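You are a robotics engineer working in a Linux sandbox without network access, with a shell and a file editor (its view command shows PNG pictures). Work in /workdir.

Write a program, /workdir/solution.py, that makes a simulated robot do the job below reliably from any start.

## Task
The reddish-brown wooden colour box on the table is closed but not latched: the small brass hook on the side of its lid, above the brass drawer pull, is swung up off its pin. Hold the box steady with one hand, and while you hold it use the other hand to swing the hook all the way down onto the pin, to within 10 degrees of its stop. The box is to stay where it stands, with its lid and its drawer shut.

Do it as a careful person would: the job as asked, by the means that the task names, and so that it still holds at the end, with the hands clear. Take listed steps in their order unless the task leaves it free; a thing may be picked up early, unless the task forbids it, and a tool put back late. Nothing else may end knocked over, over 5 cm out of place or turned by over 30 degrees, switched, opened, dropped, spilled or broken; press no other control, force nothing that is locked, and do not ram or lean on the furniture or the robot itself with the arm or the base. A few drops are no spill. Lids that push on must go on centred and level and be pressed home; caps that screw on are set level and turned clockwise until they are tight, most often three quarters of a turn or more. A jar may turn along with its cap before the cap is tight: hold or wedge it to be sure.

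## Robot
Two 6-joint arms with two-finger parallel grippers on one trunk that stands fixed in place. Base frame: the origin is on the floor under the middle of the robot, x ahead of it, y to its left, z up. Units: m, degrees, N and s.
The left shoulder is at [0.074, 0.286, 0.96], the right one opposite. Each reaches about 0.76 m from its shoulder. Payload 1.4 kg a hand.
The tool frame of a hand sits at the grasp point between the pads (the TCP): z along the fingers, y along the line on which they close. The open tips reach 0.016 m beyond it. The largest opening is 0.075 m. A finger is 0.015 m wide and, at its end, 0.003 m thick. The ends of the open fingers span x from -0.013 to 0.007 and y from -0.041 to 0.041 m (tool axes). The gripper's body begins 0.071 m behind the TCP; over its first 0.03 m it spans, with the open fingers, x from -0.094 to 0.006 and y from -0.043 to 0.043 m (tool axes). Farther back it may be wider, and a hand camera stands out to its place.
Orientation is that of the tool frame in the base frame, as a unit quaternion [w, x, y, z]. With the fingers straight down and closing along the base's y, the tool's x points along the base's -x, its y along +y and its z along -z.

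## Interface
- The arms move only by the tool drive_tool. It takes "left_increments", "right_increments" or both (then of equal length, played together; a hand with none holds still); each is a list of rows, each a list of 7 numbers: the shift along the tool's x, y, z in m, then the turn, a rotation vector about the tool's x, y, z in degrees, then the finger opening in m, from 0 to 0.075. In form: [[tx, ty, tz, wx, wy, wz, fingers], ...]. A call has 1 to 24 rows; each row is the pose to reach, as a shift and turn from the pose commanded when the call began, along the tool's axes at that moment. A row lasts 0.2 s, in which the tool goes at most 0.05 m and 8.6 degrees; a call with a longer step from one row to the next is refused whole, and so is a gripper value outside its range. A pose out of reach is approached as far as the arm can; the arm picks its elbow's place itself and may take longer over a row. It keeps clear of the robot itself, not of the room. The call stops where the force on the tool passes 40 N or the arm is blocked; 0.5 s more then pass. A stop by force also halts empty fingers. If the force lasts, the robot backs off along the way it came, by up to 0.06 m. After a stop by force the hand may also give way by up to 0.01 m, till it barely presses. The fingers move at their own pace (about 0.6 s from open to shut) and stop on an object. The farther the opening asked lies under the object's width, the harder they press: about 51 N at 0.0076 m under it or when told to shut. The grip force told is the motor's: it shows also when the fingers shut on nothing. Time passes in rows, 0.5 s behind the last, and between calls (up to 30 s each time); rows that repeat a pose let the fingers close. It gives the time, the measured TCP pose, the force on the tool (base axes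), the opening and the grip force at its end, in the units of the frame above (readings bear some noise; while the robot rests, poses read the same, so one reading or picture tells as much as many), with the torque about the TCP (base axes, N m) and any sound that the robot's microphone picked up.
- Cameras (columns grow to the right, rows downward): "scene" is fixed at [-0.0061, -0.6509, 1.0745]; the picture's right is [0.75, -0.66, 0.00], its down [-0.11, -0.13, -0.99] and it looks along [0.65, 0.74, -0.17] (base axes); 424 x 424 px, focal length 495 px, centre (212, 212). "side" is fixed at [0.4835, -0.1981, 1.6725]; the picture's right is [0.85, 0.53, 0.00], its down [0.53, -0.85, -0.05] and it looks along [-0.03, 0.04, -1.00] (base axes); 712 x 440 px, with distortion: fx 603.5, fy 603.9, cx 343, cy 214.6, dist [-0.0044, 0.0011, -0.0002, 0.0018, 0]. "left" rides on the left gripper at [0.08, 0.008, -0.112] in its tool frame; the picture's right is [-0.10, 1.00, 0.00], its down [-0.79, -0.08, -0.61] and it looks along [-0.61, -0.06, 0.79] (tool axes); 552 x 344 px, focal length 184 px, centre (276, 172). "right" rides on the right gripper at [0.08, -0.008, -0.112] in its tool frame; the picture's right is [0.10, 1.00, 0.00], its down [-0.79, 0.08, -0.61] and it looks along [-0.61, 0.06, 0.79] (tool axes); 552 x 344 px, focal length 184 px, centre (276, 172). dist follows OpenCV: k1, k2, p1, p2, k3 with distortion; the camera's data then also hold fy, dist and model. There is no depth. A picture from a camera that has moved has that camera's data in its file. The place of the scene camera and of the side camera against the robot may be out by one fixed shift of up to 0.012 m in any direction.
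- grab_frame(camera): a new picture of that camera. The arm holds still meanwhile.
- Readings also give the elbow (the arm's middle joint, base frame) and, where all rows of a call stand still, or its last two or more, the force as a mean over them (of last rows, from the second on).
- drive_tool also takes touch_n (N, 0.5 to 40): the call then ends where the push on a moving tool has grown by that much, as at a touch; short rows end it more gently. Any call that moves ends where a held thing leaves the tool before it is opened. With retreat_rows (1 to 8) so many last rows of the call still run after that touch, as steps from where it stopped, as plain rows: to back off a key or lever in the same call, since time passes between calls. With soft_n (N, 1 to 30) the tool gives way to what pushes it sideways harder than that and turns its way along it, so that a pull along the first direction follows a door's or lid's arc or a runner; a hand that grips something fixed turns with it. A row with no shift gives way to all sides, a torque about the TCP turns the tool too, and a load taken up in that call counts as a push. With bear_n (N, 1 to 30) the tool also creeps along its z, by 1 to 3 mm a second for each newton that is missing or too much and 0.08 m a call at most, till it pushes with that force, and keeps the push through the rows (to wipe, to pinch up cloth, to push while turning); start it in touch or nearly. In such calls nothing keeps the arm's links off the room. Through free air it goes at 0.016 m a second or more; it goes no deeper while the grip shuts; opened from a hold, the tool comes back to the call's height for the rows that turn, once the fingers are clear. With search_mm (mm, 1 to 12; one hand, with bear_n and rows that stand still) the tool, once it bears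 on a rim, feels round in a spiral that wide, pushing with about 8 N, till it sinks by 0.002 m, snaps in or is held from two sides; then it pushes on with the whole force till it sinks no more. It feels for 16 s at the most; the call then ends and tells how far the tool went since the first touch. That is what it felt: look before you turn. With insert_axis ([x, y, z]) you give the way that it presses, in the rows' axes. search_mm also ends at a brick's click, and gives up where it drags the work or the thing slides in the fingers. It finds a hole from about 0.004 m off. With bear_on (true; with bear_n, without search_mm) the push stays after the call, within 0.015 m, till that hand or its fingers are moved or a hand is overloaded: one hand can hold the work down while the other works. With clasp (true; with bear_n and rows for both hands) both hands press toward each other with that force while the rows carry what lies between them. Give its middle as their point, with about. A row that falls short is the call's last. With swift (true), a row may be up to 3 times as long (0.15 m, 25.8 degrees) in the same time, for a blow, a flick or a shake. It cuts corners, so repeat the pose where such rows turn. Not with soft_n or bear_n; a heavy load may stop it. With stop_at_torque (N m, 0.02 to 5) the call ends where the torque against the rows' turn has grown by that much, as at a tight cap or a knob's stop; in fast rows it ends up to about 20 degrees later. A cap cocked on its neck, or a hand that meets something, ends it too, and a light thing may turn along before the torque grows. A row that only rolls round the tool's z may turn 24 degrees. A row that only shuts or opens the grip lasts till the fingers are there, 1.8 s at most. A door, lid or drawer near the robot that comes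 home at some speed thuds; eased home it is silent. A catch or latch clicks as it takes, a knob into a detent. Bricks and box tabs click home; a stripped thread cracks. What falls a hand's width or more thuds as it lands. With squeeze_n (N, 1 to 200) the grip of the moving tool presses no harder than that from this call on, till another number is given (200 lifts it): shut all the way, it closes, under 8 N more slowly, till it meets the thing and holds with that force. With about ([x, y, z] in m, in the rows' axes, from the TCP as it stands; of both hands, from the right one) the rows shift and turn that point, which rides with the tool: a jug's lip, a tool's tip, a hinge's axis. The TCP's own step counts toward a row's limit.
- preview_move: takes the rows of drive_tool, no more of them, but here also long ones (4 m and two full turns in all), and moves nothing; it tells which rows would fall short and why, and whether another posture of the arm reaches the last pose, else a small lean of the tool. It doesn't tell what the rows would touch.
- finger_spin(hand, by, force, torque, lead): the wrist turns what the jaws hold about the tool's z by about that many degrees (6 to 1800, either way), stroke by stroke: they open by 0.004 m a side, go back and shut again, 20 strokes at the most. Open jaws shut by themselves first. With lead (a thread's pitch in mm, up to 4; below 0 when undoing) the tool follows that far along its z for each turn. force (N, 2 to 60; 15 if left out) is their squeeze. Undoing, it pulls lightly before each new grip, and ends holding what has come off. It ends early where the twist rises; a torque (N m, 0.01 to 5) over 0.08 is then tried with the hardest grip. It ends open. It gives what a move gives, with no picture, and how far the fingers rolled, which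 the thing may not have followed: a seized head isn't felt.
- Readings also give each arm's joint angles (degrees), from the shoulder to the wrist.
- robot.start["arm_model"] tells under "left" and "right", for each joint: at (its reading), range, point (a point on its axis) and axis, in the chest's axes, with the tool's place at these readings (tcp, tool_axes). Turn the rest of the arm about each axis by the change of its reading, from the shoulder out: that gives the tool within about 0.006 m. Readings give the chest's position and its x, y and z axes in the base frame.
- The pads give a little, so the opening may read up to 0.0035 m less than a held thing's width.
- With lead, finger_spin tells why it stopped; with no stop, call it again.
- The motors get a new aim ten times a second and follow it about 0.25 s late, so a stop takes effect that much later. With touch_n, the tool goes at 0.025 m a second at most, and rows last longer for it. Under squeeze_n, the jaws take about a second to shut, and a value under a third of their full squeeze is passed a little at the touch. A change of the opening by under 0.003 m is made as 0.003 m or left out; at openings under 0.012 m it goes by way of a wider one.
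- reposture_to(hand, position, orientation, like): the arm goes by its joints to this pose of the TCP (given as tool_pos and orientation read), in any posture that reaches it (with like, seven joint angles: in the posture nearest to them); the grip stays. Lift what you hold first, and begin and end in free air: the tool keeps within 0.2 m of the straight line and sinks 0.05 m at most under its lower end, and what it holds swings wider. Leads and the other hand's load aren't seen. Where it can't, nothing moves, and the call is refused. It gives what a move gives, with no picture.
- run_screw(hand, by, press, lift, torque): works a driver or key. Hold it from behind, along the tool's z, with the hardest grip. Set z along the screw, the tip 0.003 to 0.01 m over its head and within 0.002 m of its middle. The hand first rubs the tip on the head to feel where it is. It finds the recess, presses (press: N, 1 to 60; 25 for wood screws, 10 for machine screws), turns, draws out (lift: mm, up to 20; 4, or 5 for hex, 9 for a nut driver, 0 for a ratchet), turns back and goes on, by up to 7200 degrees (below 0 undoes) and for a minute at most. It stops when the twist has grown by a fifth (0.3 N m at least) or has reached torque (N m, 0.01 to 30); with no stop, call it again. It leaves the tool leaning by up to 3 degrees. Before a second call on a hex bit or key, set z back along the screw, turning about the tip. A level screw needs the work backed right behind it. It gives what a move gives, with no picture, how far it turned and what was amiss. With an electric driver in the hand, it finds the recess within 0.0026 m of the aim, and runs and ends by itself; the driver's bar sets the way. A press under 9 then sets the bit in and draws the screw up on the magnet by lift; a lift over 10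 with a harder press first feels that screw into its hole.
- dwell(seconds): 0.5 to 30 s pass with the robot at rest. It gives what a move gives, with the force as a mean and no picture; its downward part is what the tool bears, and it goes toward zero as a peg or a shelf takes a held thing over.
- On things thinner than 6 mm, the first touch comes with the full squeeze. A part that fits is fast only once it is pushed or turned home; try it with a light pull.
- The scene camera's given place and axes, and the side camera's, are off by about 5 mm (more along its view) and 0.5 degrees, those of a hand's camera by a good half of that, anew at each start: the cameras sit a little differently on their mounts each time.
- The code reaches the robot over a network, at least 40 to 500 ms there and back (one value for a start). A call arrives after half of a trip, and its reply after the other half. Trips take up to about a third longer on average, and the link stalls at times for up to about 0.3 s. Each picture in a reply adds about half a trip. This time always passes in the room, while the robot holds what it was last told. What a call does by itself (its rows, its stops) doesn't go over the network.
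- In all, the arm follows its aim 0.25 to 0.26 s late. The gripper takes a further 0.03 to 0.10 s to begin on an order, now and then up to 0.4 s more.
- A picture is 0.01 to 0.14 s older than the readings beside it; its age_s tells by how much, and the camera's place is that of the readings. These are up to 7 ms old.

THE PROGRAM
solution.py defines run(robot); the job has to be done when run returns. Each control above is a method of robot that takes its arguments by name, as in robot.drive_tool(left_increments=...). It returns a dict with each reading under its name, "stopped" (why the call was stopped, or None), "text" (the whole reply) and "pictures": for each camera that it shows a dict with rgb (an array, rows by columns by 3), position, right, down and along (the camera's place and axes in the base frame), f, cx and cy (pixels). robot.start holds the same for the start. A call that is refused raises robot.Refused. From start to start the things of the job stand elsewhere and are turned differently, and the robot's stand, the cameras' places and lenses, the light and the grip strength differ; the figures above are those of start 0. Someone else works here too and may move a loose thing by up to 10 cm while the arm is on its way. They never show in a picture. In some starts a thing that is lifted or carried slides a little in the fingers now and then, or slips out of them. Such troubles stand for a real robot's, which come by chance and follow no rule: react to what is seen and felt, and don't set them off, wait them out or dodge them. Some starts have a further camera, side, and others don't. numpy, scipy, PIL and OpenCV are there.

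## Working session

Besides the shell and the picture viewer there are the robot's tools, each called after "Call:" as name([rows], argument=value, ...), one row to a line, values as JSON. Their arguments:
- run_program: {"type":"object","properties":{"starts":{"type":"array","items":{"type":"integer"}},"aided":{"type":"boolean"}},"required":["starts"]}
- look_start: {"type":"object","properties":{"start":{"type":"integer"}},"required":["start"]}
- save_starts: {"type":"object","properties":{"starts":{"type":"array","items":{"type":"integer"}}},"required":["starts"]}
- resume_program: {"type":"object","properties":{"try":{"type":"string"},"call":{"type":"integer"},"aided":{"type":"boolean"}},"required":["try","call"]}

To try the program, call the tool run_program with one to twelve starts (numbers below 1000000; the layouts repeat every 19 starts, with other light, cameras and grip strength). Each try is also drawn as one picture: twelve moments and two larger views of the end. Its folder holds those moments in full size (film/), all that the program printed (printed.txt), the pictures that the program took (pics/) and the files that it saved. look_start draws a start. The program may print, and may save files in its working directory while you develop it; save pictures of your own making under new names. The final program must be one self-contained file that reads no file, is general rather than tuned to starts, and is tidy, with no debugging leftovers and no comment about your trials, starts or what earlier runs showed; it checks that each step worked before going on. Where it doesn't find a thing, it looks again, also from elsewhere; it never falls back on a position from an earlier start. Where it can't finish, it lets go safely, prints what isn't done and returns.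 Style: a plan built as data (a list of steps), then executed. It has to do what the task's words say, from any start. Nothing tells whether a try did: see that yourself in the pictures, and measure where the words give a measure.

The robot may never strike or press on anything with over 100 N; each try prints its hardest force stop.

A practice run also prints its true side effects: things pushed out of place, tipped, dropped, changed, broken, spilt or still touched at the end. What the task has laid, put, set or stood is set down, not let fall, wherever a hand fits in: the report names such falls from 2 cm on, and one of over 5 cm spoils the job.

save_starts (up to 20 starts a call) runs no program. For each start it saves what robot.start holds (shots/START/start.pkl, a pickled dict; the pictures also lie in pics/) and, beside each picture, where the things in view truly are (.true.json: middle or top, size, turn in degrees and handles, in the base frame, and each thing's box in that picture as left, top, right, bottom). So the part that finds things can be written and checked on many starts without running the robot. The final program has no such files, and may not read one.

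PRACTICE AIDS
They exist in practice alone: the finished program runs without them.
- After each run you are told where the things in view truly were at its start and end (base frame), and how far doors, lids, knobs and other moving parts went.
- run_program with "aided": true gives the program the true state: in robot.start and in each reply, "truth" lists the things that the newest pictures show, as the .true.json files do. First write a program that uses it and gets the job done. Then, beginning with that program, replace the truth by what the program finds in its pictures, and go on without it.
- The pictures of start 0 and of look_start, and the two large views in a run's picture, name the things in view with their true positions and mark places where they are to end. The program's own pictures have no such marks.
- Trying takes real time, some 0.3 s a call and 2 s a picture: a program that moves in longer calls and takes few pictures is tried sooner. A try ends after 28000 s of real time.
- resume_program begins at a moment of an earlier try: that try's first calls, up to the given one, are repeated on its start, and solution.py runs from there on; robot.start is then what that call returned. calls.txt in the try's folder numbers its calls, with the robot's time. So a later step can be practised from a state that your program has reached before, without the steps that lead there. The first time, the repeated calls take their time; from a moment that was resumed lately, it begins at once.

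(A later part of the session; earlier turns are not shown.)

```bash
cd /workdir; cat src/a_geom.py src/d_rig.py
```

```text
import copy
import itertools
from collections import namedtuple
from functools import partial

import cv2
import numpy as np
from scipy.ndimage import minimum_filter1d
from scipy.spatial.transform import Rotation

MM = 1e-3
X, Y, Z = np.eye(3)
HANDS = ("left", "right")

# ---------------------------------------------------------------- the box
# Box frame: origin under its middle, x to the right of someone who faces the hook, y to the back, z up.
HALF = np.array([103.5, 75.0]) * MM
TOP = 77.5 * MM
FACE = -HALF[1]
SEAMS = [58 * MM, 73 * MM]
DRAWER_SEAM = 30 * MM
PLATE = np.array([22, 11, 0]) * MM
PULL_HEIGHT = 13 * MM
TABLE = 0.76  # usual height of a table; the pictures correct it
PIVOT = np.array([10 * MM, FACE, 66 * MM])
# Balls (x, y, z, radius) from the pivot: the hook at its stop, as shank and thumb tab; its boss and the pin.
HOOK = np.vstack([np.linspace((-0.3, -2, -4.5, 1.1), (-1.0, -2, -17.6, 1.1), 8),
                  np.linspace((-2.2, -3, -18.6, 1.5), (-5.5, -6, -21.5, 1.5), 4)]) * MM
HOOK_FLANK = np.array([[3.2, 0, 0]] * 8 + [[2.4, 0, -2.7]] * 4) * MM
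STUDS = np.array([[0, -4.4, 0, 2.6], [1.5, -3.8, -16.5, 2.2]]) * MM

# ---------------------------------------------------------------- the hand
OPEN = 0.075
SHUT = -0.0026  # shut pads squash each other
# Sections through a finger in the tool frame: z, x of its sloping side, x of its flat side, y of its inner and of its
# outer side, counted from the pad.
FINGER = np.array([[16, -3, 5, 0.2, 2.8], [6, -13, 7, 0.2, 3.8], [-7, -26, 7, 0.9, 5.6], [-20, -38, 7, 1.7, 9.7],
                   [-33, -51, 7, 2.8, 15.2], [-45, -70, 7, 3, 22], [-52, -94, 7, 3, 22], [-67, -94, 7, 3, 22]]) * MM
TIP = FINGER[0, 0] * Z
PROUD = 2.2 * MM  # a fingertip touches about that much sooner than its outline does
CAMERA_PLACE, CAMERA_PITCH = np.array([0.08, 0, -0.112]), 37.5
# Points on the gripper's body.
BODY = np.array(list(itertools.product((-94, -69, -44, -19, 7), (-43, -21, 0, 21, 43), (-67, -84, -101)))) * MM
# Balls that cover a finger (y counts from its pad) and the rest of the hand: x, y, z, radius.
FINGER_BALLS = np.array([[1, 1, 10, 8], [-7, 3, -5, 15], [-14, 8, -27, 23], [-12, 11, -52, 23], [-45, 11, -47, 24],
                         [-76, 11, -58, 21]]) * MM
PALM_BALLS = np.array([[-17, -21, -78, 28], [-17, 21, -78, 28], [-69, -21, -82, 30], [-69, 21, -82, 30]]) * MM
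WRIST_BALLS = np.array([[-44, 0, -115, 35], [-44, 0, -160, 40], [5, 0, -117, 10], [25, 0, -117, 10],
                        [45, 0, -117, 10], [80, 0, -113, 23]]) * MM


# ---------------------------------------------------------------- geometry
def unit(v):
    v = np.asarray(v, float)
    return v / np.linalg.norm(v, axis=-1, keepdims=True)


def turn(axis, degrees):
    """Rotation matrix (or a stack of them) about one axis."""
    K, angle = np.cross(np.eye(3), unit(axis)), np.radians(degrees)[..., None, None]
    return np.eye(3) + np.sin(angle) * K + (1 - np.cos(angle)) * (K @ K)


def rotate(R, v):
    return np.einsum("...ij,...j->...i", R, v)


def angle_about(axis, a, b):
    a, b = (v - np.multiply.outer(v @ axis, axis) for v in (a, b))
    return np.degrees(np.arctan2(np.cross(a, b) @ axis, np.sum(a * b, -1)))


def frame(R=np.eye(3), t=np.zeros(3)):
    """Homogeneous pose (or a stack of them)."""
    R, t = np.asarray(R, float), np.asarray(t, float)
    T = np.zeros(np.broadcast_shapes(R.shape[:-2], t.shape[:-1]) + (4, 4))
    T[..., :3, :3], T[..., :3, 3], T[..., 3, 3] = R, t, 1
    return T


def shifted(T, by):
    return frame(T[..., :3, :3], T[..., :3, 3] + by)


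def place(T, points):
    """Points (n, 3) carried by a pose or by each pose of a stack."""
    return points @ np.swapaxes(T[..., :3, :3], -1, -2) + T[..., None, :3, 3]


def nudge(step):
    """The pose for a shift (m) and a rotation vector (rad)."""
    return frame(Rotation.from_rotvec(step[..., 3:]).as_matrix(), step[..., :3])


def difference(A, B):
    """The shift and rotation vector that lead from pose A to pose B, in A's axes."""
    D = np.linalg.inv(A) @ B
    return np.concatenate([D[..., :3, 3], Rotation.from_matrix(D[..., :3, :3]).as_rotvec()], -1)


def grid(*axes):
    return np.array(list(itertools.product(*axes)), float)


def ramp(value, low, high):
    return np.clip((value - low) / (high - low), 0, 1)


def box_distance(points):
    """Signed distance from the box of points in its frame."""
    d = np.concatenate([np.abs(points[..., :2]) - HALF, points[..., 2:3] - TOP], -1)
    return np.linalg.norm(np.maximum(d, 0), axis=-1) + np.minimum(d.max(-1), 0)


def finger_points(side, opening, depths):
    """The four corners of a finger's sections at these tool z."""
    far, near, inner, outer = (np.interp(-depths, -FINGER[:, 0], FINGER[:, k]) for k in (1, 2, 3, 4))
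    corners = [np.stack([x, side * (opening / 2 + y), depths], -1) for x in (far, near) for y in (inner, outer)]
    return np.stack(corners, 1).reshape(-1, 3)


def hand_balls(opening):
    one = FINGER_BALLS + [0, opening / 2, 0, 0]
    return np.vstack([one, one * [1, -1, 1, 1], PALM_BALLS, WRIST_BALLS])


def ball_gap(a, b):
    """Least gap between two sets of balls (or stacks of such sets)."""
    apart = np.linalg.norm(a[..., :, None, :3] - b[..., None, :, :3], axis=-1)
    return (apart - a[..., :, None, 3] - b[..., None, :, 3]).min((-1, -2))


def room_gap(balls, box):
    """Least gap between balls and the box, the table, or low things that may lie farther off on it."""
    p = (balls[..., :3] - box[:3, 3]) @ box[:3, :3]
    distance = box_distance(p)
    return (np.minimum(distance, p[..., 2] - 0.04 * ramp(distance, 0.08, 0.2)) - balls[..., 3]).min(-1)


class Kinematics:
    """One arm: a base joint, three parallel joints and two wrist joints whose axes meet."""
    JOINTS = [0, 1, 3, 4, 5, 6]

    def __init__(self, start, hand):
        model, chest = start["arm_model"][hand], frame(np.transpose(start["chest axes"]), start["chest position"])
        self.at, self.range, points, axes = (np.array(model[k])[self.JOINTS] for k in ("at", "range", "point", "axis"))
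        self.points, self.axes = place(chest, points), unit(axes @ chest[:3, :3].T)
        self.tool = chest @ frame(Rotation.from_matrix(np.transpose(model["tool_axes"])).as_matrix(), model["tcp"])
        self.wrist = self.points[5] + self.axes[5] * ((self.points[4] - self.points[5]) @ self.axes[5])

    def forward(self, q):
        """The tool's pose and a point on each joint."""
        T, joints = frame(t=np.zeros(q.shape[:-1] + (3,))), []
        for i, (point, axis) in enumerate(zip(self.points, self.axes)):
            joints.append(place(T, point[None])[..., 0, :])
            R = turn(axis, q[..., i] - self.at[i])
            T = T @ frame(R, point - R @ point)
        return T @ self.tool, joints

    def inverse(self, T):
        """Joint angles, the degrees left to the nearest joint limit and the reach left (m)."""
        p, ax, pitch_axis = self.points, self.axes, self.axes[1]
        G = T @ np.linalg.inv(self.tool)
        wrist = place(G, self.wrist[None])[..., 0, :]
        base = angle_about(ax[0], self.wrist - p[0], wrist - p[0])
        back = turn(ax[0], -base)
        R, wrist = back @ G[..., :3, :3], p[0] + rotate(back, wrist - p[0])
        pitch = angle_about(pitch_axis, ax[5], R @ ax[5])
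        upper, fore = p[2] - p[1], p[3] - p[2]
        span = wrist - turn(pitch_axis, pitch) @ (self.wrist - p[3]) - p[1]
        a, b, c = (np.linalg.norm(v, axis=-1) for v in (upper, fore, span))
        bend = np.degrees(np.arccos(np.clip((c * c - a * a - b * b) / (2 * a * b), -1, 1)))
        elbow = bend - angle_about(pitch_axis, upper, fore)
        shoulder = angle_about(pitch_axis, upper + turn(pitch_axis, elbow) @ fore, span)
        R = turn(pitch_axis, -pitch) @ R
        yaw = angle_about(ax[4], ax[5], R @ ax[5])
        roll = angle_about(ax[5], ax[4], turn(ax[4], -yaw) @ R @ ax[4])
        middle = self.range.mean(1)
        q = self.at + np.stack([base, shoulder, elbow, pitch - shoulder - elbow, yaw, roll], -1)
        q = (q - middle + 180) % 360 - 180 + middle
        return q, np.minimum(q - self.range[:, 0], self.range[:, 1] - q).min(-1), a + b - c

    def balls(self, q, opening):
        """Balls that cover the hand and the arm."""
        T, j = self.forward(q)
        hand = hand_balls(opening)
        links = [j[4], j[3]] + [a + (b - a) * s for a, b in ((j[2], j[3]), (j[1], j[2])) for s in (0.2, 0.4, 0.6, 0.8)]
        centres = np.concatenate([place(T, hand[:, :3]), np.stack(links + [j[2]], -2)], -2)
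        radii = np.r_[hand[:, 3], 0.042, 0.05, np.full(9, 0.045)]
        return np.concatenate([centres, np.broadcast_to(radii[:, None], centres.shape[:-1] + (1,))], -1)


# ---------------------------------------------------------------- the robot
class Setback(Exception):
    """A step didn't work; the message says why."""


class BoxMoved(Setback):
    pass


def other(hand):
    return HANDS[1 - HANDS.index(hand)]


class Rig:
    """The robot with its readings: moves the arms by their true joint angles and keeps the belief up to date."""
    # Degrees by which the command has to lead each joint against its friction, backward and forward.
    FRICTION = np.array([[-0.25, -1.0, -0.55, -0.5, -0.45, -0.35], [0.25, 0.7, 0.55, 0.5, 0.45, 0.35]])
    # How far that lead may grow when something holds the hand back.
    EXTRA_LEAD = np.array([0.4, 0.6, 0.6, 1.3, 1.3, 0.5])
    STIFFNESS = np.radians([90, 90, 90, 10, 10, 10])  # N m for each degree of lead
    MOST_LEAD = 11.5  # degrees, of all joints together; with much more the arm counts as blocked
    ROOM, APART = 0.03, 0.03

    def __init__(self, robot):
        self.robot, self.reading = robot, robot.start
        self.kinematics = {hand: Kinematics(robot.start, hand) for hand in HANDS}
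        self.belief = Belief(self.kinematics)
        self.fixed_cameras = [name for name in ("side", "scene") if name in robot.start["pictures"]]
        self.front_known = False
        self.home = {hand: self.read_joints(hand) for hand in HANDS}
        self.aim = {hand: self.read_pose(hand) for hand in HANDS}
        self.aim_known = {hand: False for hand in HANDS}
        self.lead = {hand: self.FRICTION.copy() for hand in HANDS}
        self.opening = {hand: OPEN for hand in HANDS}
        self.rng = np.random.default_rng(0)

    # ---- where the arms are
    def read_pose(self, hand):
        w, x, y, z = self.reading[hand + "_orientation"]
        return frame(Rotation.from_quat([x, y, z, w]).as_matrix(), self.reading[hand + "_tool_pos"])

    def read_joints(self, hand):
        return self.kinematics[hand].inverse(self.read_pose(hand))[0]

    def joints(self, hand):
        return self.read_joints(hand) + self.belief.offset(hand)

    def tool(self, hand):
        """The tool's true pose in the box's frame."""
        return np.linalg.inv(self.belief.box()) @ self.kinematics[hand].forward(self.joints(hand))[0]

    def balls(self, hand):
        return self.kinematics[hand].balls(self.joints(hand), self.opening[hand])

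    def solve(self, hand, poses):
        """True joint angles for tool poses in the box's frame, with the degrees and the reach to spare."""
        arm = self.kinematics[hand]
        q, _, reach = arm.inverse(self.belief.box() @ poses)
        read = q - self.belief.offset(hand)
        return q, np.minimum(read - arm.range[:, 0], arm.range[:, 1] - read).min(-1), reach

    # ---- moving
    def drive(self, hand, poses):
        """Commands these poses, as the robot reads them, row by row. Tells whether the call ran its course."""
        steps, before = difference(self.aim[hand], poses), self.read_joints(hand)
        rows = np.c_[steps[:, :3], np.degrees(steps[:, 3:]), np.full(len(steps), max(self.opening[hand], 0))]
        self.reading = self.robot.drive_tool(**{hand + "_increments": rows.tolist()})
        done = not self.reading["stopped"] and not any("out of reach" in key for key in self.reading)
        self.aim[hand] = poses[-1]
        for halted in () if done else HANDS if self.reading["stopped"] else [hand]:
            self.aim[halted], self.aim_known[halted] = self.read_pose(halted), False
        went = np.linalg.norm(self.read_joints(hand) - before)
        self.belief.loosen(Belief.JOINTS[hand], [0.2, 0.1, 0.1, 0.2, 0.2, 0.2] + went * np.repeat([0.004, 0.01], 3))
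        return done

    def drive_joints(self, hand, corners, pace=1.0):
        """Commands straight lines in the joints' readings from the present aim through these corners."""
        arm = self.kinematics[hand]
        corners = np.vstack([arm.inverse(self.aim[hand])[0], corners])
        fine = np.vstack([np.linspace(a, b, 40, endpoint=False) for a, b in zip(corners, corners[1:])] + [corners[-1]])
        poses = arm.forward(fine)[0]
        steps = difference(poses[:-1], poses[1:])
        rows = np.maximum(np.linalg.norm(steps[:, :3], axis=1) / 0.03, np.linalg.norm(steps[:, 3:], axis=1) / 0.1)
        run = np.r_[0, np.cumsum(rows / pace + 1e-9)]
        ease = (1 - np.cos(np.linspace(0, np.pi, int(1.3 * run[-1]) + 3)[1:])) / 2
        share = np.r_[(ease + np.linspace(0, 1, len(ease) + 1)[1:]) / 2, 1]
        poses = arm.forward(np.stack([np.interp(share * run[-1], run, column) for column in fine.T], 1))[0]
        return all(self.drive(hand, poses[k:k + 24]) for k in range(0, len(poses), 24))

    def regain_aim(self, hand):
        """Rows count from the pose last commanded; in free air this makes that pose a known one."""
        if not self.aim_known[hand]:
            pose, keys = self.read_pose(hand), (hand + "_tool_pos", hand + "_orientation", hand + "_joint angles")
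            position, orientation, like = (np.asarray(self.reading[key], float).tolist() for key in keys)
            try:
                self.reading = self.robot.reposture_to(hand=hand, position=position, orientation=orientation, like=like)
            except self.robot.Refused:
                return
            self.aim[hand], self.aim_known[hand] = pose, True

    def route(self, hand, goal, opening):
        """Corners of a path in the joints that keeps clear of the box, the table and the other arm, or None."""
        arm, here, box, standing = self.kinematics[hand], self.joints(hand), self.belief.box(), self.balls(other(hand))

        def clearance(q):
            balls = arm.balls(q, opening)
            return np.minimum(room_gap(balls, box) - self.ROOM, ball_gap(balls, standing) - self.APART)

        detours = self.rng.normal(size=(800, 2, 6)) * self.rng.uniform(0.05, 1, (800, 1, 1)) * [20, 25, 30, 30, 25, 35]
        detours[0] = 0
        vias = here + self.rng.uniform((0, 0.6), (0.4, 1), (800, 2))[..., None] * (goal - here) + detours
        vias[1:] = np.clip(vias[1:], arm.range[:, 0] + 8, arm.range[:, 1] - 8)
        vias[1:, :, 2] = np.maximum(vias[1:, :, 2], 25)
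        paths = np.concatenate([np.tile(here, (800, 1, 1)), vias, np.tile(goal, (800, 1, 1))], 1)
        paths = paths[np.argsort((np.linalg.norm(np.diff(paths, axis=1) * [2, 2, 2, 1, 1, 0.5], axis=-1)).sum(1))]
        ends = [(end, clearance(end)) for end in (here, goal)]
        for batch in np.split(paths, np.r_[1, 10:800:20]):
            q = np.linspace(batch[:, :-1], batch[:, 1:], 16, axis=2).reshape(len(batch), -1, 6)
            least = np.min([np.minimum(0, gap + 0.0007 * abs(q - end).max(-1)) for end, gap in ends], 0)
            clear = (clearance(q) > least - 0.003).all(1)
            if clear.any():
                return batch[clear.argmax(), 1:]
        return None

    def travel(self, hand, goal, opening=None):
        """Takes an arm through free air to these true joint angles."""
        opening = self.opening[hand] if opening is None else opening
        corners = self.route(hand, goal, max(opening, self.opening[hand]))
        if corners is None:
            raise Setback(f"no free way for the {hand} arm")
        self.regain_aim(hand)
        self.opening[hand] = opening
        self.forget_leads(hand)
        last_leg = corners[-1] - corners[-2]
        corners[-1] += np.where(last_leg > 0, self.FRICTION[1], self.FRICTION[0]) * ramp(abs(last_leg), 0, 1.5)
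        if not self.drive_joints(hand, corners - self.belief.offset(hand)):
            raise Setback(f"the {hand} arm was stopped on its way")

    def forget_leads(self, hand):
        self.lead[hand] = self.FRICTION.copy()

    def step(self, hand, pose):
        """A short move to a pose in the box's frame, each joint led by what its friction took the last time."""
        before, lead, joint = self.read_joints(hand), self.lead[hand], np.arange(6)
        goal = self.solve(hand, pose)[0] - self.belief.offset(hand)
        need = goal - before
        way, asked = (need > 0).astype(int), abs(need) > [0.05, 0.07, 0.08, 0.12, 0.12, 0.3]
        aim = np.where(asked, goal + lead[way, joint], self.kinematics[hand].inverse(self.aim[hand])[0])
        if not self.drive_joints(hand, aim, pace=0.4):
            raise Setback(f"the {hand} arm was stopped near the box")
        after = self.read_joints(hand)
        slid = (after - before) * np.sign(need) > 0.06
        learnt = lead[way, joint] + np.where(slid, 0.5, 0.35) * np.clip(goal - after, -1, 1) * asked
        lead[way, joint] = np.clip(learnt, self.FRICTION[0] - self.EXTRA_LEAD, self.FRICTION[1] + self.EXTRA_LEAD)

    def support(self, hand):
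        """The upward force on a resting hand."""
        self.reading = self.robot.dwell(seconds=0.6)
        return self.reading[hand + "_mean force"][2]

    def press_down(self, hand, force):
        """Leads each joint by what it takes to push straight down at the fingertips, so that they don't skid."""
        q = self.read_joints(hand)
        tips = place(self.kinematics[hand].forward(q + np.vstack([np.zeros(6), 0.01 * np.eye(6)]))[0], TIP[None])
        yielding = (tips[0, 0, 2] - tips[1:, 0, 2]) / np.radians(0.01) / self.STIFFNESS
        for lead in np.outer(np.linspace(0.25, 1, 5), yielding) * self.MOST_LEAD / np.linalg.norm(yielding, 1):
            friction = np.where(lead > 0, self.FRICTION[1], self.FRICTION[0]) * ramp(abs(lead), 0, 0.5)
            if not self.drive_joints(hand, q + lead + friction, pace=0.4) or self.support(hand) > force:
                return

    # ---- looking
    def view(self, name):
        """A new picture, with the robot in it ruled out."""
        view = View(name, self.robot.grab_frame(camera=name)["pictures"][name])
        if name in HANDS:
            view.joints, view.mount = self.read_joints(name), np.linalg.inv(self.read_pose(name)) @ view.pose
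            view.opening = self.reading[name + "_gripper_width"]
            if view.opening > 0.07:
                self.belief.see_fingers(view)
            view.cover_own_hand(self.belief.tool_in(view))
        for hand in set(HANDS) - {name}:
            view.cover_balls(self.belief.camera(view, self.belief.x), self.balls(hand))
        return view

    def try_place(self, views, rough=None):
        """A copy of the belief that has taken in the pictures, with the box where it was or at a rough new place."""
        belief = copy.deepcopy(self.belief)
        if rough is None:
            belief.loosen(Belief.BOX, [0.0007, 0.0007, 0, 0.2])
        else:
            belief.put_box(*rough[:2], belief.x[3] + (rough[2] - belief.x[3] + 90) % 180 - 90)
        counts = np.array([belief.see_box(view, self.front_known and rough is None) for view in views])
        return Sighting(belief, *counts.T)

    def search(self, views):
        """The best sighting of the box anywhere on the table, or None."""
        best = None
        for rough in self.belief.likely_places(views):
            sighting = self.try_place(views, rough)
            if sighting.share > 0.55 and (best is None or sighting.score > best.score):
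                best = sighting
                if best.share > 0.7:
                    break
        return best

    def look(self, *cameras):
        """Updates the belief from new pictures; gives those that showed the box. Notices if the box was moved."""
        views = [self.view(name) for name in cameras]
        sighting = self.try_place(views)
        if np.any((sighting.hits == 0) & (sighting.pieces > 24)):
            views = [self.view(name) for name in self.fixed_cameras if name not in cameras] + views
            sighting, elsewhere = self.try_place(views), self.search(views)
            if elsewhere and elsewhere.score > sighting.score + 10:
                change = elsewhere.belief.x[:4] - self.belief.x[:4]
                self.belief = elsewhere.belief
                if np.linalg.norm(change[:2]) > 0.012 or abs(change[3]) > 4:
                    raise BoxMoved("the box has been moved")
                sighting = elsewhere
        self.belief = sighting.belief
        return {view.name: view for view, hits in zip(views, sighting.hits) if hits}


class Sighting(namedtuple("Sighting", "belief hits pieces")):
    """For each picture: how many pieces of the box's lines were met, and how many were sought."""

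    @property
    def share(self):
        return self.hits.sum() / (self.pieces.sum() + 8)

    @property
    def score(self):
        return self.hits.sum() - 0.4 * self.pieces.sum()
```

```bash
cd /workdir; cat src/e_poses.py src/f_job.py src/g_plan.py
```

```text
# ---------------------------------------------------------------- choosing poses (all in the box's frame)
Stroke = namedtuple("Stroke", "hand opening sides rest")
Hold = namedtuple("Hold", "hand pose")

# Places of the fingertip in mm: to the right of its lane, off the box's face, above the pivot.
HOVER, EDGE, START, BOTTOM, ASIDE = np.array([(0, 4, 40), (0, 3, 15), (0, 1.5, 7), (0, 1.5, -20), (-8, 8, -19)])
STROKE_SPAN = [HOVER, ASIDE, BOTTOM, BOTTOM + 9 * X]


def fingertip(opening, sides):
    """The corners of the end of the finger, or of the shut pair, that does the work."""
    return np.vstack([finger_points(side, opening, FINGER[:1, 0]) for side in sides])


def stroke_rest(angles, opening, sides):
    """Tool poses with the fingertip on the face at the pivot's height, in the lane that it goes down.

    angles: the roll about the fingers, their lean into the face and their tilt to the right."""
    roll, lean, tilt = angles.T
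    R = turn(-Y, tilt) @ turn(X, lean) @ np.array([[0, 1, 0], [1, 0, 0], [0, 0, -1]]) @ turn(Z, roll)
    corners = place(frame(R), fingertip(opening, sides))
    tip = np.c_[corners[..., 0].mean(1), corners[..., 1].max(1) + PROUD, corners[..., 2].mean(1)]
    return frame(R, PIVOT + np.outer(-15.5 + 5 * R[:, 0, 2], X) * MM - tip)


def stroke_pose(rest, spot):
    return shifted(rest, np.multiply(spot, [MM, -MM, MM]))


def stroke_spot(rest, pose):
    return (pose[:3, 3] - rest[:3, 3]) / [MM, -MM, MM]


def stroke_scores(rig, hand, angles, opening, sides):
    """How well each way to hold the hand suits the stroke; below 0 it won't do."""
    rest = stroke_rest(angles, opening, sides)
    poses = np.stack([stroke_pose(rest, spot) for spot in STROKE_SPAN], 1)
    _, spare, reach = rig.solve(hand, poses)
    margin = np.minimum(spare.min(1) / 6, reach.min(1) / 0.008)
    near = np.flatnonzero(margin > 0)[:1000]
    unchecked = np.flatnonzero(margin > 0)[1000:]
    margin[unchecked] = -1
    depths = np.r_[16:-10:-3, -11:-68:-4] * MM
    shape = np.vstack([finger_points(side, opening, depths) for side in (-1, 1)] + [BODY])
    lever = np.clip(np.linalg.norm(shape - fingertip(opening, sides).mean(0), axis=1), 0.005, 0.15)
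    points, wrist = place(poses[near, 2:], shape), place(poses[near, 2:], WRIST_BALLS[:, :3])
    pull = np.linalg.norm(np.maximum(abs(points - [0, FACE, PULL_HEIGHT]) - [0.013, 0.012, 0.008], 0), axis=-1)
    gaps = [(box_distance(points) - PROUD) / lever / np.radians(2), pull / 0.005, points[..., 2] / 0.02,
            (box_distance(wrist) - WRIST_BALLS[:, 3]) / 0.004, (wrist[..., 2] - WRIST_BALLS[:, 3]) / 0.02]
    margin[near] = np.min([margin[near]] + [gap.min((1, 2)) for gap in gaps], 0)
    camera = place(poses[:, 1], CAMERA_PLACE[None])[:, 0] - PIVOT
    roll, lean, tilt = angles.T
    liking = (np.minimum(-camera[:, 1], 0.06) / 0.04 + np.minimum(camera[:, 2], 0.05) / 0.1 + len(sides)
              + abs(np.sin(np.radians(roll))) - np.maximum(lean - 32, 0) / 15 - abs(tilt - 10) / 50
              + np.minimum(spare.min(1), 20) / 20 + np.minimum(reach.min(1), 0.04) / 0.04)
    return np.where(margin > 0.75, 10 * np.minimum(margin, 2) + liking, margin - 1)


def find_strokes(rig, hands):
    """Ways to make the stroke, best first: with the fingers shut, then with one of the open fingers."""
    for grips in ([(SHUT, (-1, 1))], [(OPEN, (-1,)), (OPEN, (1,))]):
        found = []
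        for hand, (opening, sides) in itertools.product(hands, grips):
            angles = rig.rng.uniform((-180, -2, -85), (180, 50, 85), (6000, 3))
            scores = stroke_scores(rig, hand, angles, opening, sides)
            for _ in range(4):
                best = angles[scores.argmax()]
                scores[(abs(angles - best) < [45, 60, 25]).all(1)] = -np.inf
                for width in (2, 1, 0.4):
                    around = best + width * np.vstack([np.zeros(3), rig.rng.normal(size=(100, 3)) * [5, 2.5, 4]])
                    near = stroke_scores(rig, hand, around, opening, sides)
                    best = around[near.argmax()]
                if near.max() > 0:
                    rest = stroke_rest(best[None], opening, sides)[0]
                    found.append((near.max(), Stroke(hand, opening, sides, rest)))
        yield from (stroke for _, stroke in sorted(found, key=lambda entry: -entry[0]))


def stroke_balls(rig, stroke):
    q = rig.solve(stroke.hand, np.array([stroke_pose(stroke.rest, spot) for spot in (HOVER, BOTTOM)]))[0]
    return rig.kinematics[stroke.hand].balls(q, stroke.opening).reshape(-1, 4)


def stroke_length(stroke):
    """How far to the right (mm) the fingertip goes at the bottom till it has the hook at its stop."""
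    shifts = np.arange(-4, 14, 0.25)
    poses = shifted(stroke_pose(stroke.rest, BOTTOM + np.outer(shifts, X)), PROUD * Y)
    x, y, z = np.moveaxis(place(np.linalg.inv(poses), PIVOT + HOOK[:, :3]), -1, 0)
    far, near, inner, outer = (np.interp(-z, -FINGER[:, 0], FINGER[:, k]) for k in (1, 2, 3, 4))
    gaps = []
    for side in stroke.sides:
        across = side * y - stroke.opening / 2
        beyond = np.maximum([z - FINGER[0, 0], (far - x) * 0.7, x - near, across - outer, inner - across], 0)
        gaps.append(np.linalg.norm(beyond, axis=0) - HOOK[:, 3])
    return shifts[np.maximum(np.min(gaps, (0, 2)), 0).argmin()]


def find_hold(rig, hand, work):
    """The best pose for shut fingers that press on the lid, clear of these balls of the other arm, or None."""
    x, y, slant, heading, roll = rig.rng.uniform((-0.075, -0.03, 0, -80, -180), (0.075, 0.05, 50, 80, 180), (5000, 5)).T
    R = turn(Z, heading - rig.belief.x[3]) @ turn(Y, 180 - slant) @ turn(Z, roll)
    lowest = place(frame(R), fingertip(SHUT, (-1, 1)))[..., 2].min(1)
    poses = frame(R, np.c_[np.c_[x, y] - R[:, :2, 2] * FINGER[0, 0], TOP - lowest])
    q, spare, reach = rig.solve(hand, np.stack([poses, shifted(poses, 0.05 * Z)], 1))
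    able = np.flatnonzero((spare.min(1) > 6) & (reach.min(1) > 0.015))
    if not len(able):
        return None
    balls = rig.kinematics[hand].balls(q[able, 0], SHUT)
    gap = ball_gap(balls, work)
    room = room_gap(balls[:, 2 * len(FINGER_BALLS):], rig.belief.box())
    scores = (np.minimum(gap, 0.08) / 0.02 - slant[able] / 10 - np.hypot(x, y)[able] / 0.05
              + np.minimum(spare[able].min(1), 15) / 15 - abs(q[able, 0, 5]) / 100)
    scores[(gap < rig.APART) | (room < 0.015)] = -np.inf
    return Hold(hand, poses[able[scores.argmax()]]) if np.isfinite(scores.max()) else None


def find_views(rig, hand, target, distances, azimuths, elevations, liking):
    """True joint angles from which a hand's camera sees the target, best first.

    liking scores the camera's places (box frame); seeing the box's corners and a short way count as well."""
    limits = np.transpose([distances, azimuths, elevations, (-180, 180), (14, 30), (-25, 25)])
    distance, azimuth, elevation, roll, pitch, aside = rig.rng.uniform(*limits, (12000, 6)).T
    ray = turn(Z, azimuth + 180) @ turn(Y, 90 + elevation) @ turn(Z, roll)
    eyes, R = target - ray[..., 2] * distance[:, None], ray @ turn(Y, -pitch) @ turn(X, aside)
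    cameras = frame(R, eyes)
    poses = cameras @ np.linalg.inv(frame(turn(Y, -CAMERA_PITCH), CAMERA_PLACE))
    q, spare, reach = rig.solve(hand, poses)
    able = np.flatnonzero((spare > 5) & (reach > 0.012))[:2500]
    balls = rig.kinematics[hand].balls(q[able], rig.opening[hand])
    able = able[(room_gap(balls, rig.belief.box()) > 0.025) & (ball_gap(balls, rig.balls(other(hand))) > 0.04)]
    corners = place(np.linalg.inv(cameras[able]), grid(*np.c_[-HALF, HALF], (0, TOP)))
    up, sideways = (corners[..., k] / np.maximum(corners[..., 2], 1e-3) for k in (0, 1))
    seen = (abs(up) < 0.85) & (abs(sideways) < 1.4) & ((up > 0.15) | (abs(sideways) > 0.6 - up))
    scores = liking(eyes[able]) + seen.mean(1) - np.linalg.norm(q[able] - rig.joints(hand), axis=1) / 400
    return q[able[np.argsort(-scores)]]


# ---------------------------------------------------------------- the job
LATCHED = 5  # degrees from the stop that count as home
PRESS = 8  # N on the lid


class Job:
    def __init__(self, robot):
        self.rig = Rig(robot)
        self.stroke = self.hold = self.stand = self.angle = None
        self.strokes_made, self.way_out = 0, {}

    def go_to_one_of(self, hand, choices):
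        for q in choices:
            if self.rig.route(hand, q, self.rig.opening[hand]) is not None:
                return self.rig.travel(hand, q)
        raise Setback(f"the {hand} hand has no place to look from")

    def go_home(self, hand):
        rig = self.rig
        self.back_off(hand)
        if abs(rig.read_joints(hand) - rig.home[hand]).max() > 4 or rig.opening[hand] != OPEN:
            rig.travel(hand, rig.home[hand] + rig.belief.offset(hand), OPEN)

    def back_off(self, hand):
        """Takes a hand that is at the box aside and up, as was noted when it went there."""
        rig = self.rig
        if hand in self.way_out:
            aside, height = self.way_out.pop(hand)
            pose = shifted(rig.tool(hand), aside)
            rig.forget_leads(hand)
            for rise in [0, 0] * bool(aside.any()) + [height - pose[2, 3]]:
                rig.step(hand, shifted(pose, rise * Z))

    def settle(self, hand, pose, tolerance, tries=5):
        """Steps toward a pose, looking after each step, till the tool is within the tolerance (mm along each axis)."""
        for _ in range(tries):
            self.rig.step(hand, pose)
            seen = self.rig.look(hand)
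            if np.all(abs(self.rig.tool(hand)[:3, 3] - pose[:3, 3]) < np.multiply(tolerance, MM)):
                return hand in seen
        return False

    # ---- the steps of the plan
    def find_box(self):
        rig = self.rig
        self.let_go()
        for hand, y in ((None, 0), ("right", -0.2), ("left", 0.2), ("right", 0.05), ("left", -0.05)):
            if hand:
                rig.belief.put_box(0.62, y, 0)
                self.go_to_one_of(hand, find_views(rig, hand, np.zeros(3), (0.42, 0.5), (140, 220), (35, 55),
                                                   lambda eyes: eyes[:, 2])[:5])
            sighting = rig.search([rig.view(name) for name in rig.fixed_cameras + list(HANDS)])
            if sighting:
                rig.belief = sighting.belief
            if hand:
                self.go_home(hand)
            if sighting:
                return
        raise Setback("the box was not found")

    def find_front(self):
        """Each hand looks at the box, which also shows how far its readings are off; the pull marks the front."""
        rig, evidence = self.rig, 0
        self.let_go()
        for count, hand in enumerate(HANDS * 3):
            slant = (0.5, 0.5, 0.9, 0.9, 0.7, 0.7)[count]
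            self.go_to_one_of(hand, find_views(rig, hand, TOP / 2 * Z, (0.27, 0.34), (-180, 180), (25, 50),
                                               lambda eyes: 2 * np.minimum(abs(unit(eyes)[:, 1]), slant))[:5])
            views = rig.look(*rig.fixed_cameras, hand)
            evidence += sum(rig.belief.pull_evidence(view) for view in views.values())
            self.go_home(hand)
            if count and abs(evidence) > 0.9:
                if evidence < 0:
                    rig.belief.turn_box_round()
                rig.front_known = True
                return
        raise Setback("the front of the box could not be told from its back")

    def choose_poses(self):
        self.let_go()
        for self.stroke in find_strokes(self.rig, HANDS):
            self.hold = find_hold(self.rig, other(self.stroke.hand), stroke_balls(self.rig, self.stroke))
            if self.hold:
                return
        raise Setback("the hook is out of reach")

    def hold_box(self):
        rig, (hand, pose) = self.rig, self.hold
        above = shifted(pose, 0.05 * Z)
        rig.travel(hand, rig.solve(hand, above)[0], SHUT)
        rig.look(*rig.fixed_cameras, hand)
        self.way_out[hand] = np.zeros(3), above[2, 3]
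        for height in (0.02, 0.004):
            self.settle(hand, shifted(pose, height * Z), (6, 6, 3), tries=3)
        for height in (0, -0.002):
            rig.step(hand, shifted(pose, height * Z))
        rig.press_down(hand, PRESS)
        rig.look(hand)
        self.check_hold()
        self.stand = rig.belief.box()

    def check_hold(self):
        rig, hand = self.rig, self.hold.hand
        tip = place(rig.tool(hand), TIP[None])[0]
        if np.any(abs(tip - TOP * Z) > np.r_[HALF - 0.005, 0.012]) or rig.support(hand) < 3:
            raise Setback("the hand does not bear on the lid")

    def read_hook(self):
        """Looks at the hook from close by, and from elsewhere if it doesn't show clearly."""
        rig, hand, tried = self.rig, self.stroke.hand, [np.ones(3)]

        def liking(eyes):
            apart = np.linalg.norm(eyes[:, None] - tried, axis=-1).min(1)
            off = eyes - PIVOT
            return 2 * np.minimum(-0.14 * off[:, 1] / np.sum(off * off, 1), 0.9) + 2 * np.minimum(apart / 0.06, 1)

        for _ in range(4):
            self.go_to_one_of(hand, find_views(rig, hand, PIVOT - 0.012 * Z, (0.12, 0.22), (-160, -20), (8, 50),
                                               liking)[:5])
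            view = rig.look(hand).get(hand)
            self.angle, clearness = rig.belief.hook_angle(view) if view else (None, 0)
            if clearness > 0.08:
                return
            tried.append(place(rig.tool(hand), CAMERA_PLACE[None])[0])
        self.angle = None
        raise Setback("the hook could not be made out")

    def swing_hook(self):
        """The fingertip goes down just off the box's face, taking the hook along, and then pushes it to the right."""
        rig, (hand, opening, _, rest) = self.rig, self.stroke
        pose = partial(stroke_pose, rest)
        self.check_hold()
        rig.travel(hand, rig.solve(hand, pose(HOVER))[0], opening)
        rig.look(hand)
        self.way_out[hand] = (pose(ASIDE) - pose(BOTTOM))[:3, 3], pose(HOVER)[2, 3]
        self.settle(hand, pose(EDGE), (3, 2, 3))
        nearer, farther = (0, 1.2, -0.8, 2)[self.strokes_made % 4], 1.2 * min(self.strokes_made, 3)
        self.strokes_made += 1
        bottom = self.stroke_down(START - nearer * Y)
        for shift in np.linspace(0, stroke_length(self.stroke) + 2 + farther, 4)[1:]:
            self.settle(hand, pose(bottom + shift * X), (1.5, 2, 3), tries=2)
        self.back_off(hand)

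    def stroke_down(self, spot):
        """Where the fingertip catches on an edge or a seam, it lifts and goes on a little farther out."""
        rig, (hand, _, _, rest) = self.rig, self.stroke
        self.settle(hand, stroke_pose(rest, spot), (2.5, 1.5, 3), tries=3)
        while spot[1] < START[1] + 5:
            if spot[2] <= BOTTOM[2]:
                return spot
            spot = np.r_[spot[:2], max(spot[2] - 4, BOTTOM[2])]
            self.settle(hand, stroke_pose(rest, spot), (3, 2, 3), tries=2)
            _, off, height = stroke_spot(rest, rig.tool(hand))
            if height > spot[2] + 4:
                rig.forget_leads(hand)
                spot = np.array([0, max(off, spot[1]) + 1.2, height + 3])
                self.settle(hand, stroke_pose(rest, spot), (3, 1, 3), tries=3)
        raise Setback("the fingertip keeps catching on the box")

    def check_hook(self):
        self.read_hook()
        if self.angle > LATCHED:
            raise Setback(f"the hook stands {self.angle} degrees from its stop")

    def let_go(self):
        for hand in (self.stroke.hand, other(self.stroke.hand)) if self.stroke else HANDS:
            self.go_home(hand)

    def check_box(self):
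        """With its lid and its drawer shut the box has the outline that the pictures are matched with."""
        rig = self.rig
        try:
            seen = rig.look(*rig.fixed_cameras, *HANDS)
        except BoxMoved:
            seen = True
        change = difference(self.stand, rig.belief.box())
        if not seen or np.linalg.norm(change[:3]) > 0.04 or abs(np.degrees(change[5])) > 20:
            raise Setback("the box is not seen where it stood")


# ---------------------------------------------------------------- the plan
# After a setback the work goes on from the step's first fallback, after a second one from the next, and so on.
Step = namedtuple("Step", "name action fallbacks")
PLAN = [
    Step("find the box", Job.find_box, ["find the box"]),
    Step("find its front", Job.find_front, ["find the box"] * 2),
    Step("choose poses", Job.choose_poses, ["choose poses", "find the box"]),
    Step("hold the box", Job.hold_box, ["choose poses", "choose poses", "find the box"]),
    Step("find the hook", Job.read_hook, ["find the box"] * 2),
    Step("swing the hook down", Job.swing_hook, ["choose poses"] * 3),
    Step("check the hook", Job.check_hook, ["swing the hook down"] * 2 + ["choose poses", "swing the hook down"] * 2),
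    Step("let go", Job.let_go, ["let go"] * 2),
    Step("check the box", Job.check_box, []),
]
AFTER_A_MOVE = ["choose poses"] * 2 + ["find the box"] * 3


def run(robot):
    job, names, index = Job(robot), [step.name for step in PLAN], 0
    fallbacks, after_a_move = [iter(step.fallbacks) for step in PLAN], iter(AFTER_A_MOVE)
    while index < len(PLAN):
        try:
            PLAN[index].action(job)
            index += 1
        except (Setback, robot.Refused) as setback:
            print(f"{names[index]}: {setback}")
            fallback = next(after_a_move if isinstance(setback, BoxMoved) else fallbacks[index], None)
            if fallback is None:
                break
            index = min(index, names.index(fallback))
    if index == len(PLAN):
        print(f"Done: the hook is seen {max(job.angle, 0)} degrees from its stop.")
        return
    for hand in HANDS:
        try:
            job.go_home(hand)
        except (Setback, robot.Refused) as setback:
            print(f"The {hand} hand stays where it is: {setback}")
    print("Not done:", ", ".join(names[index:]))
```

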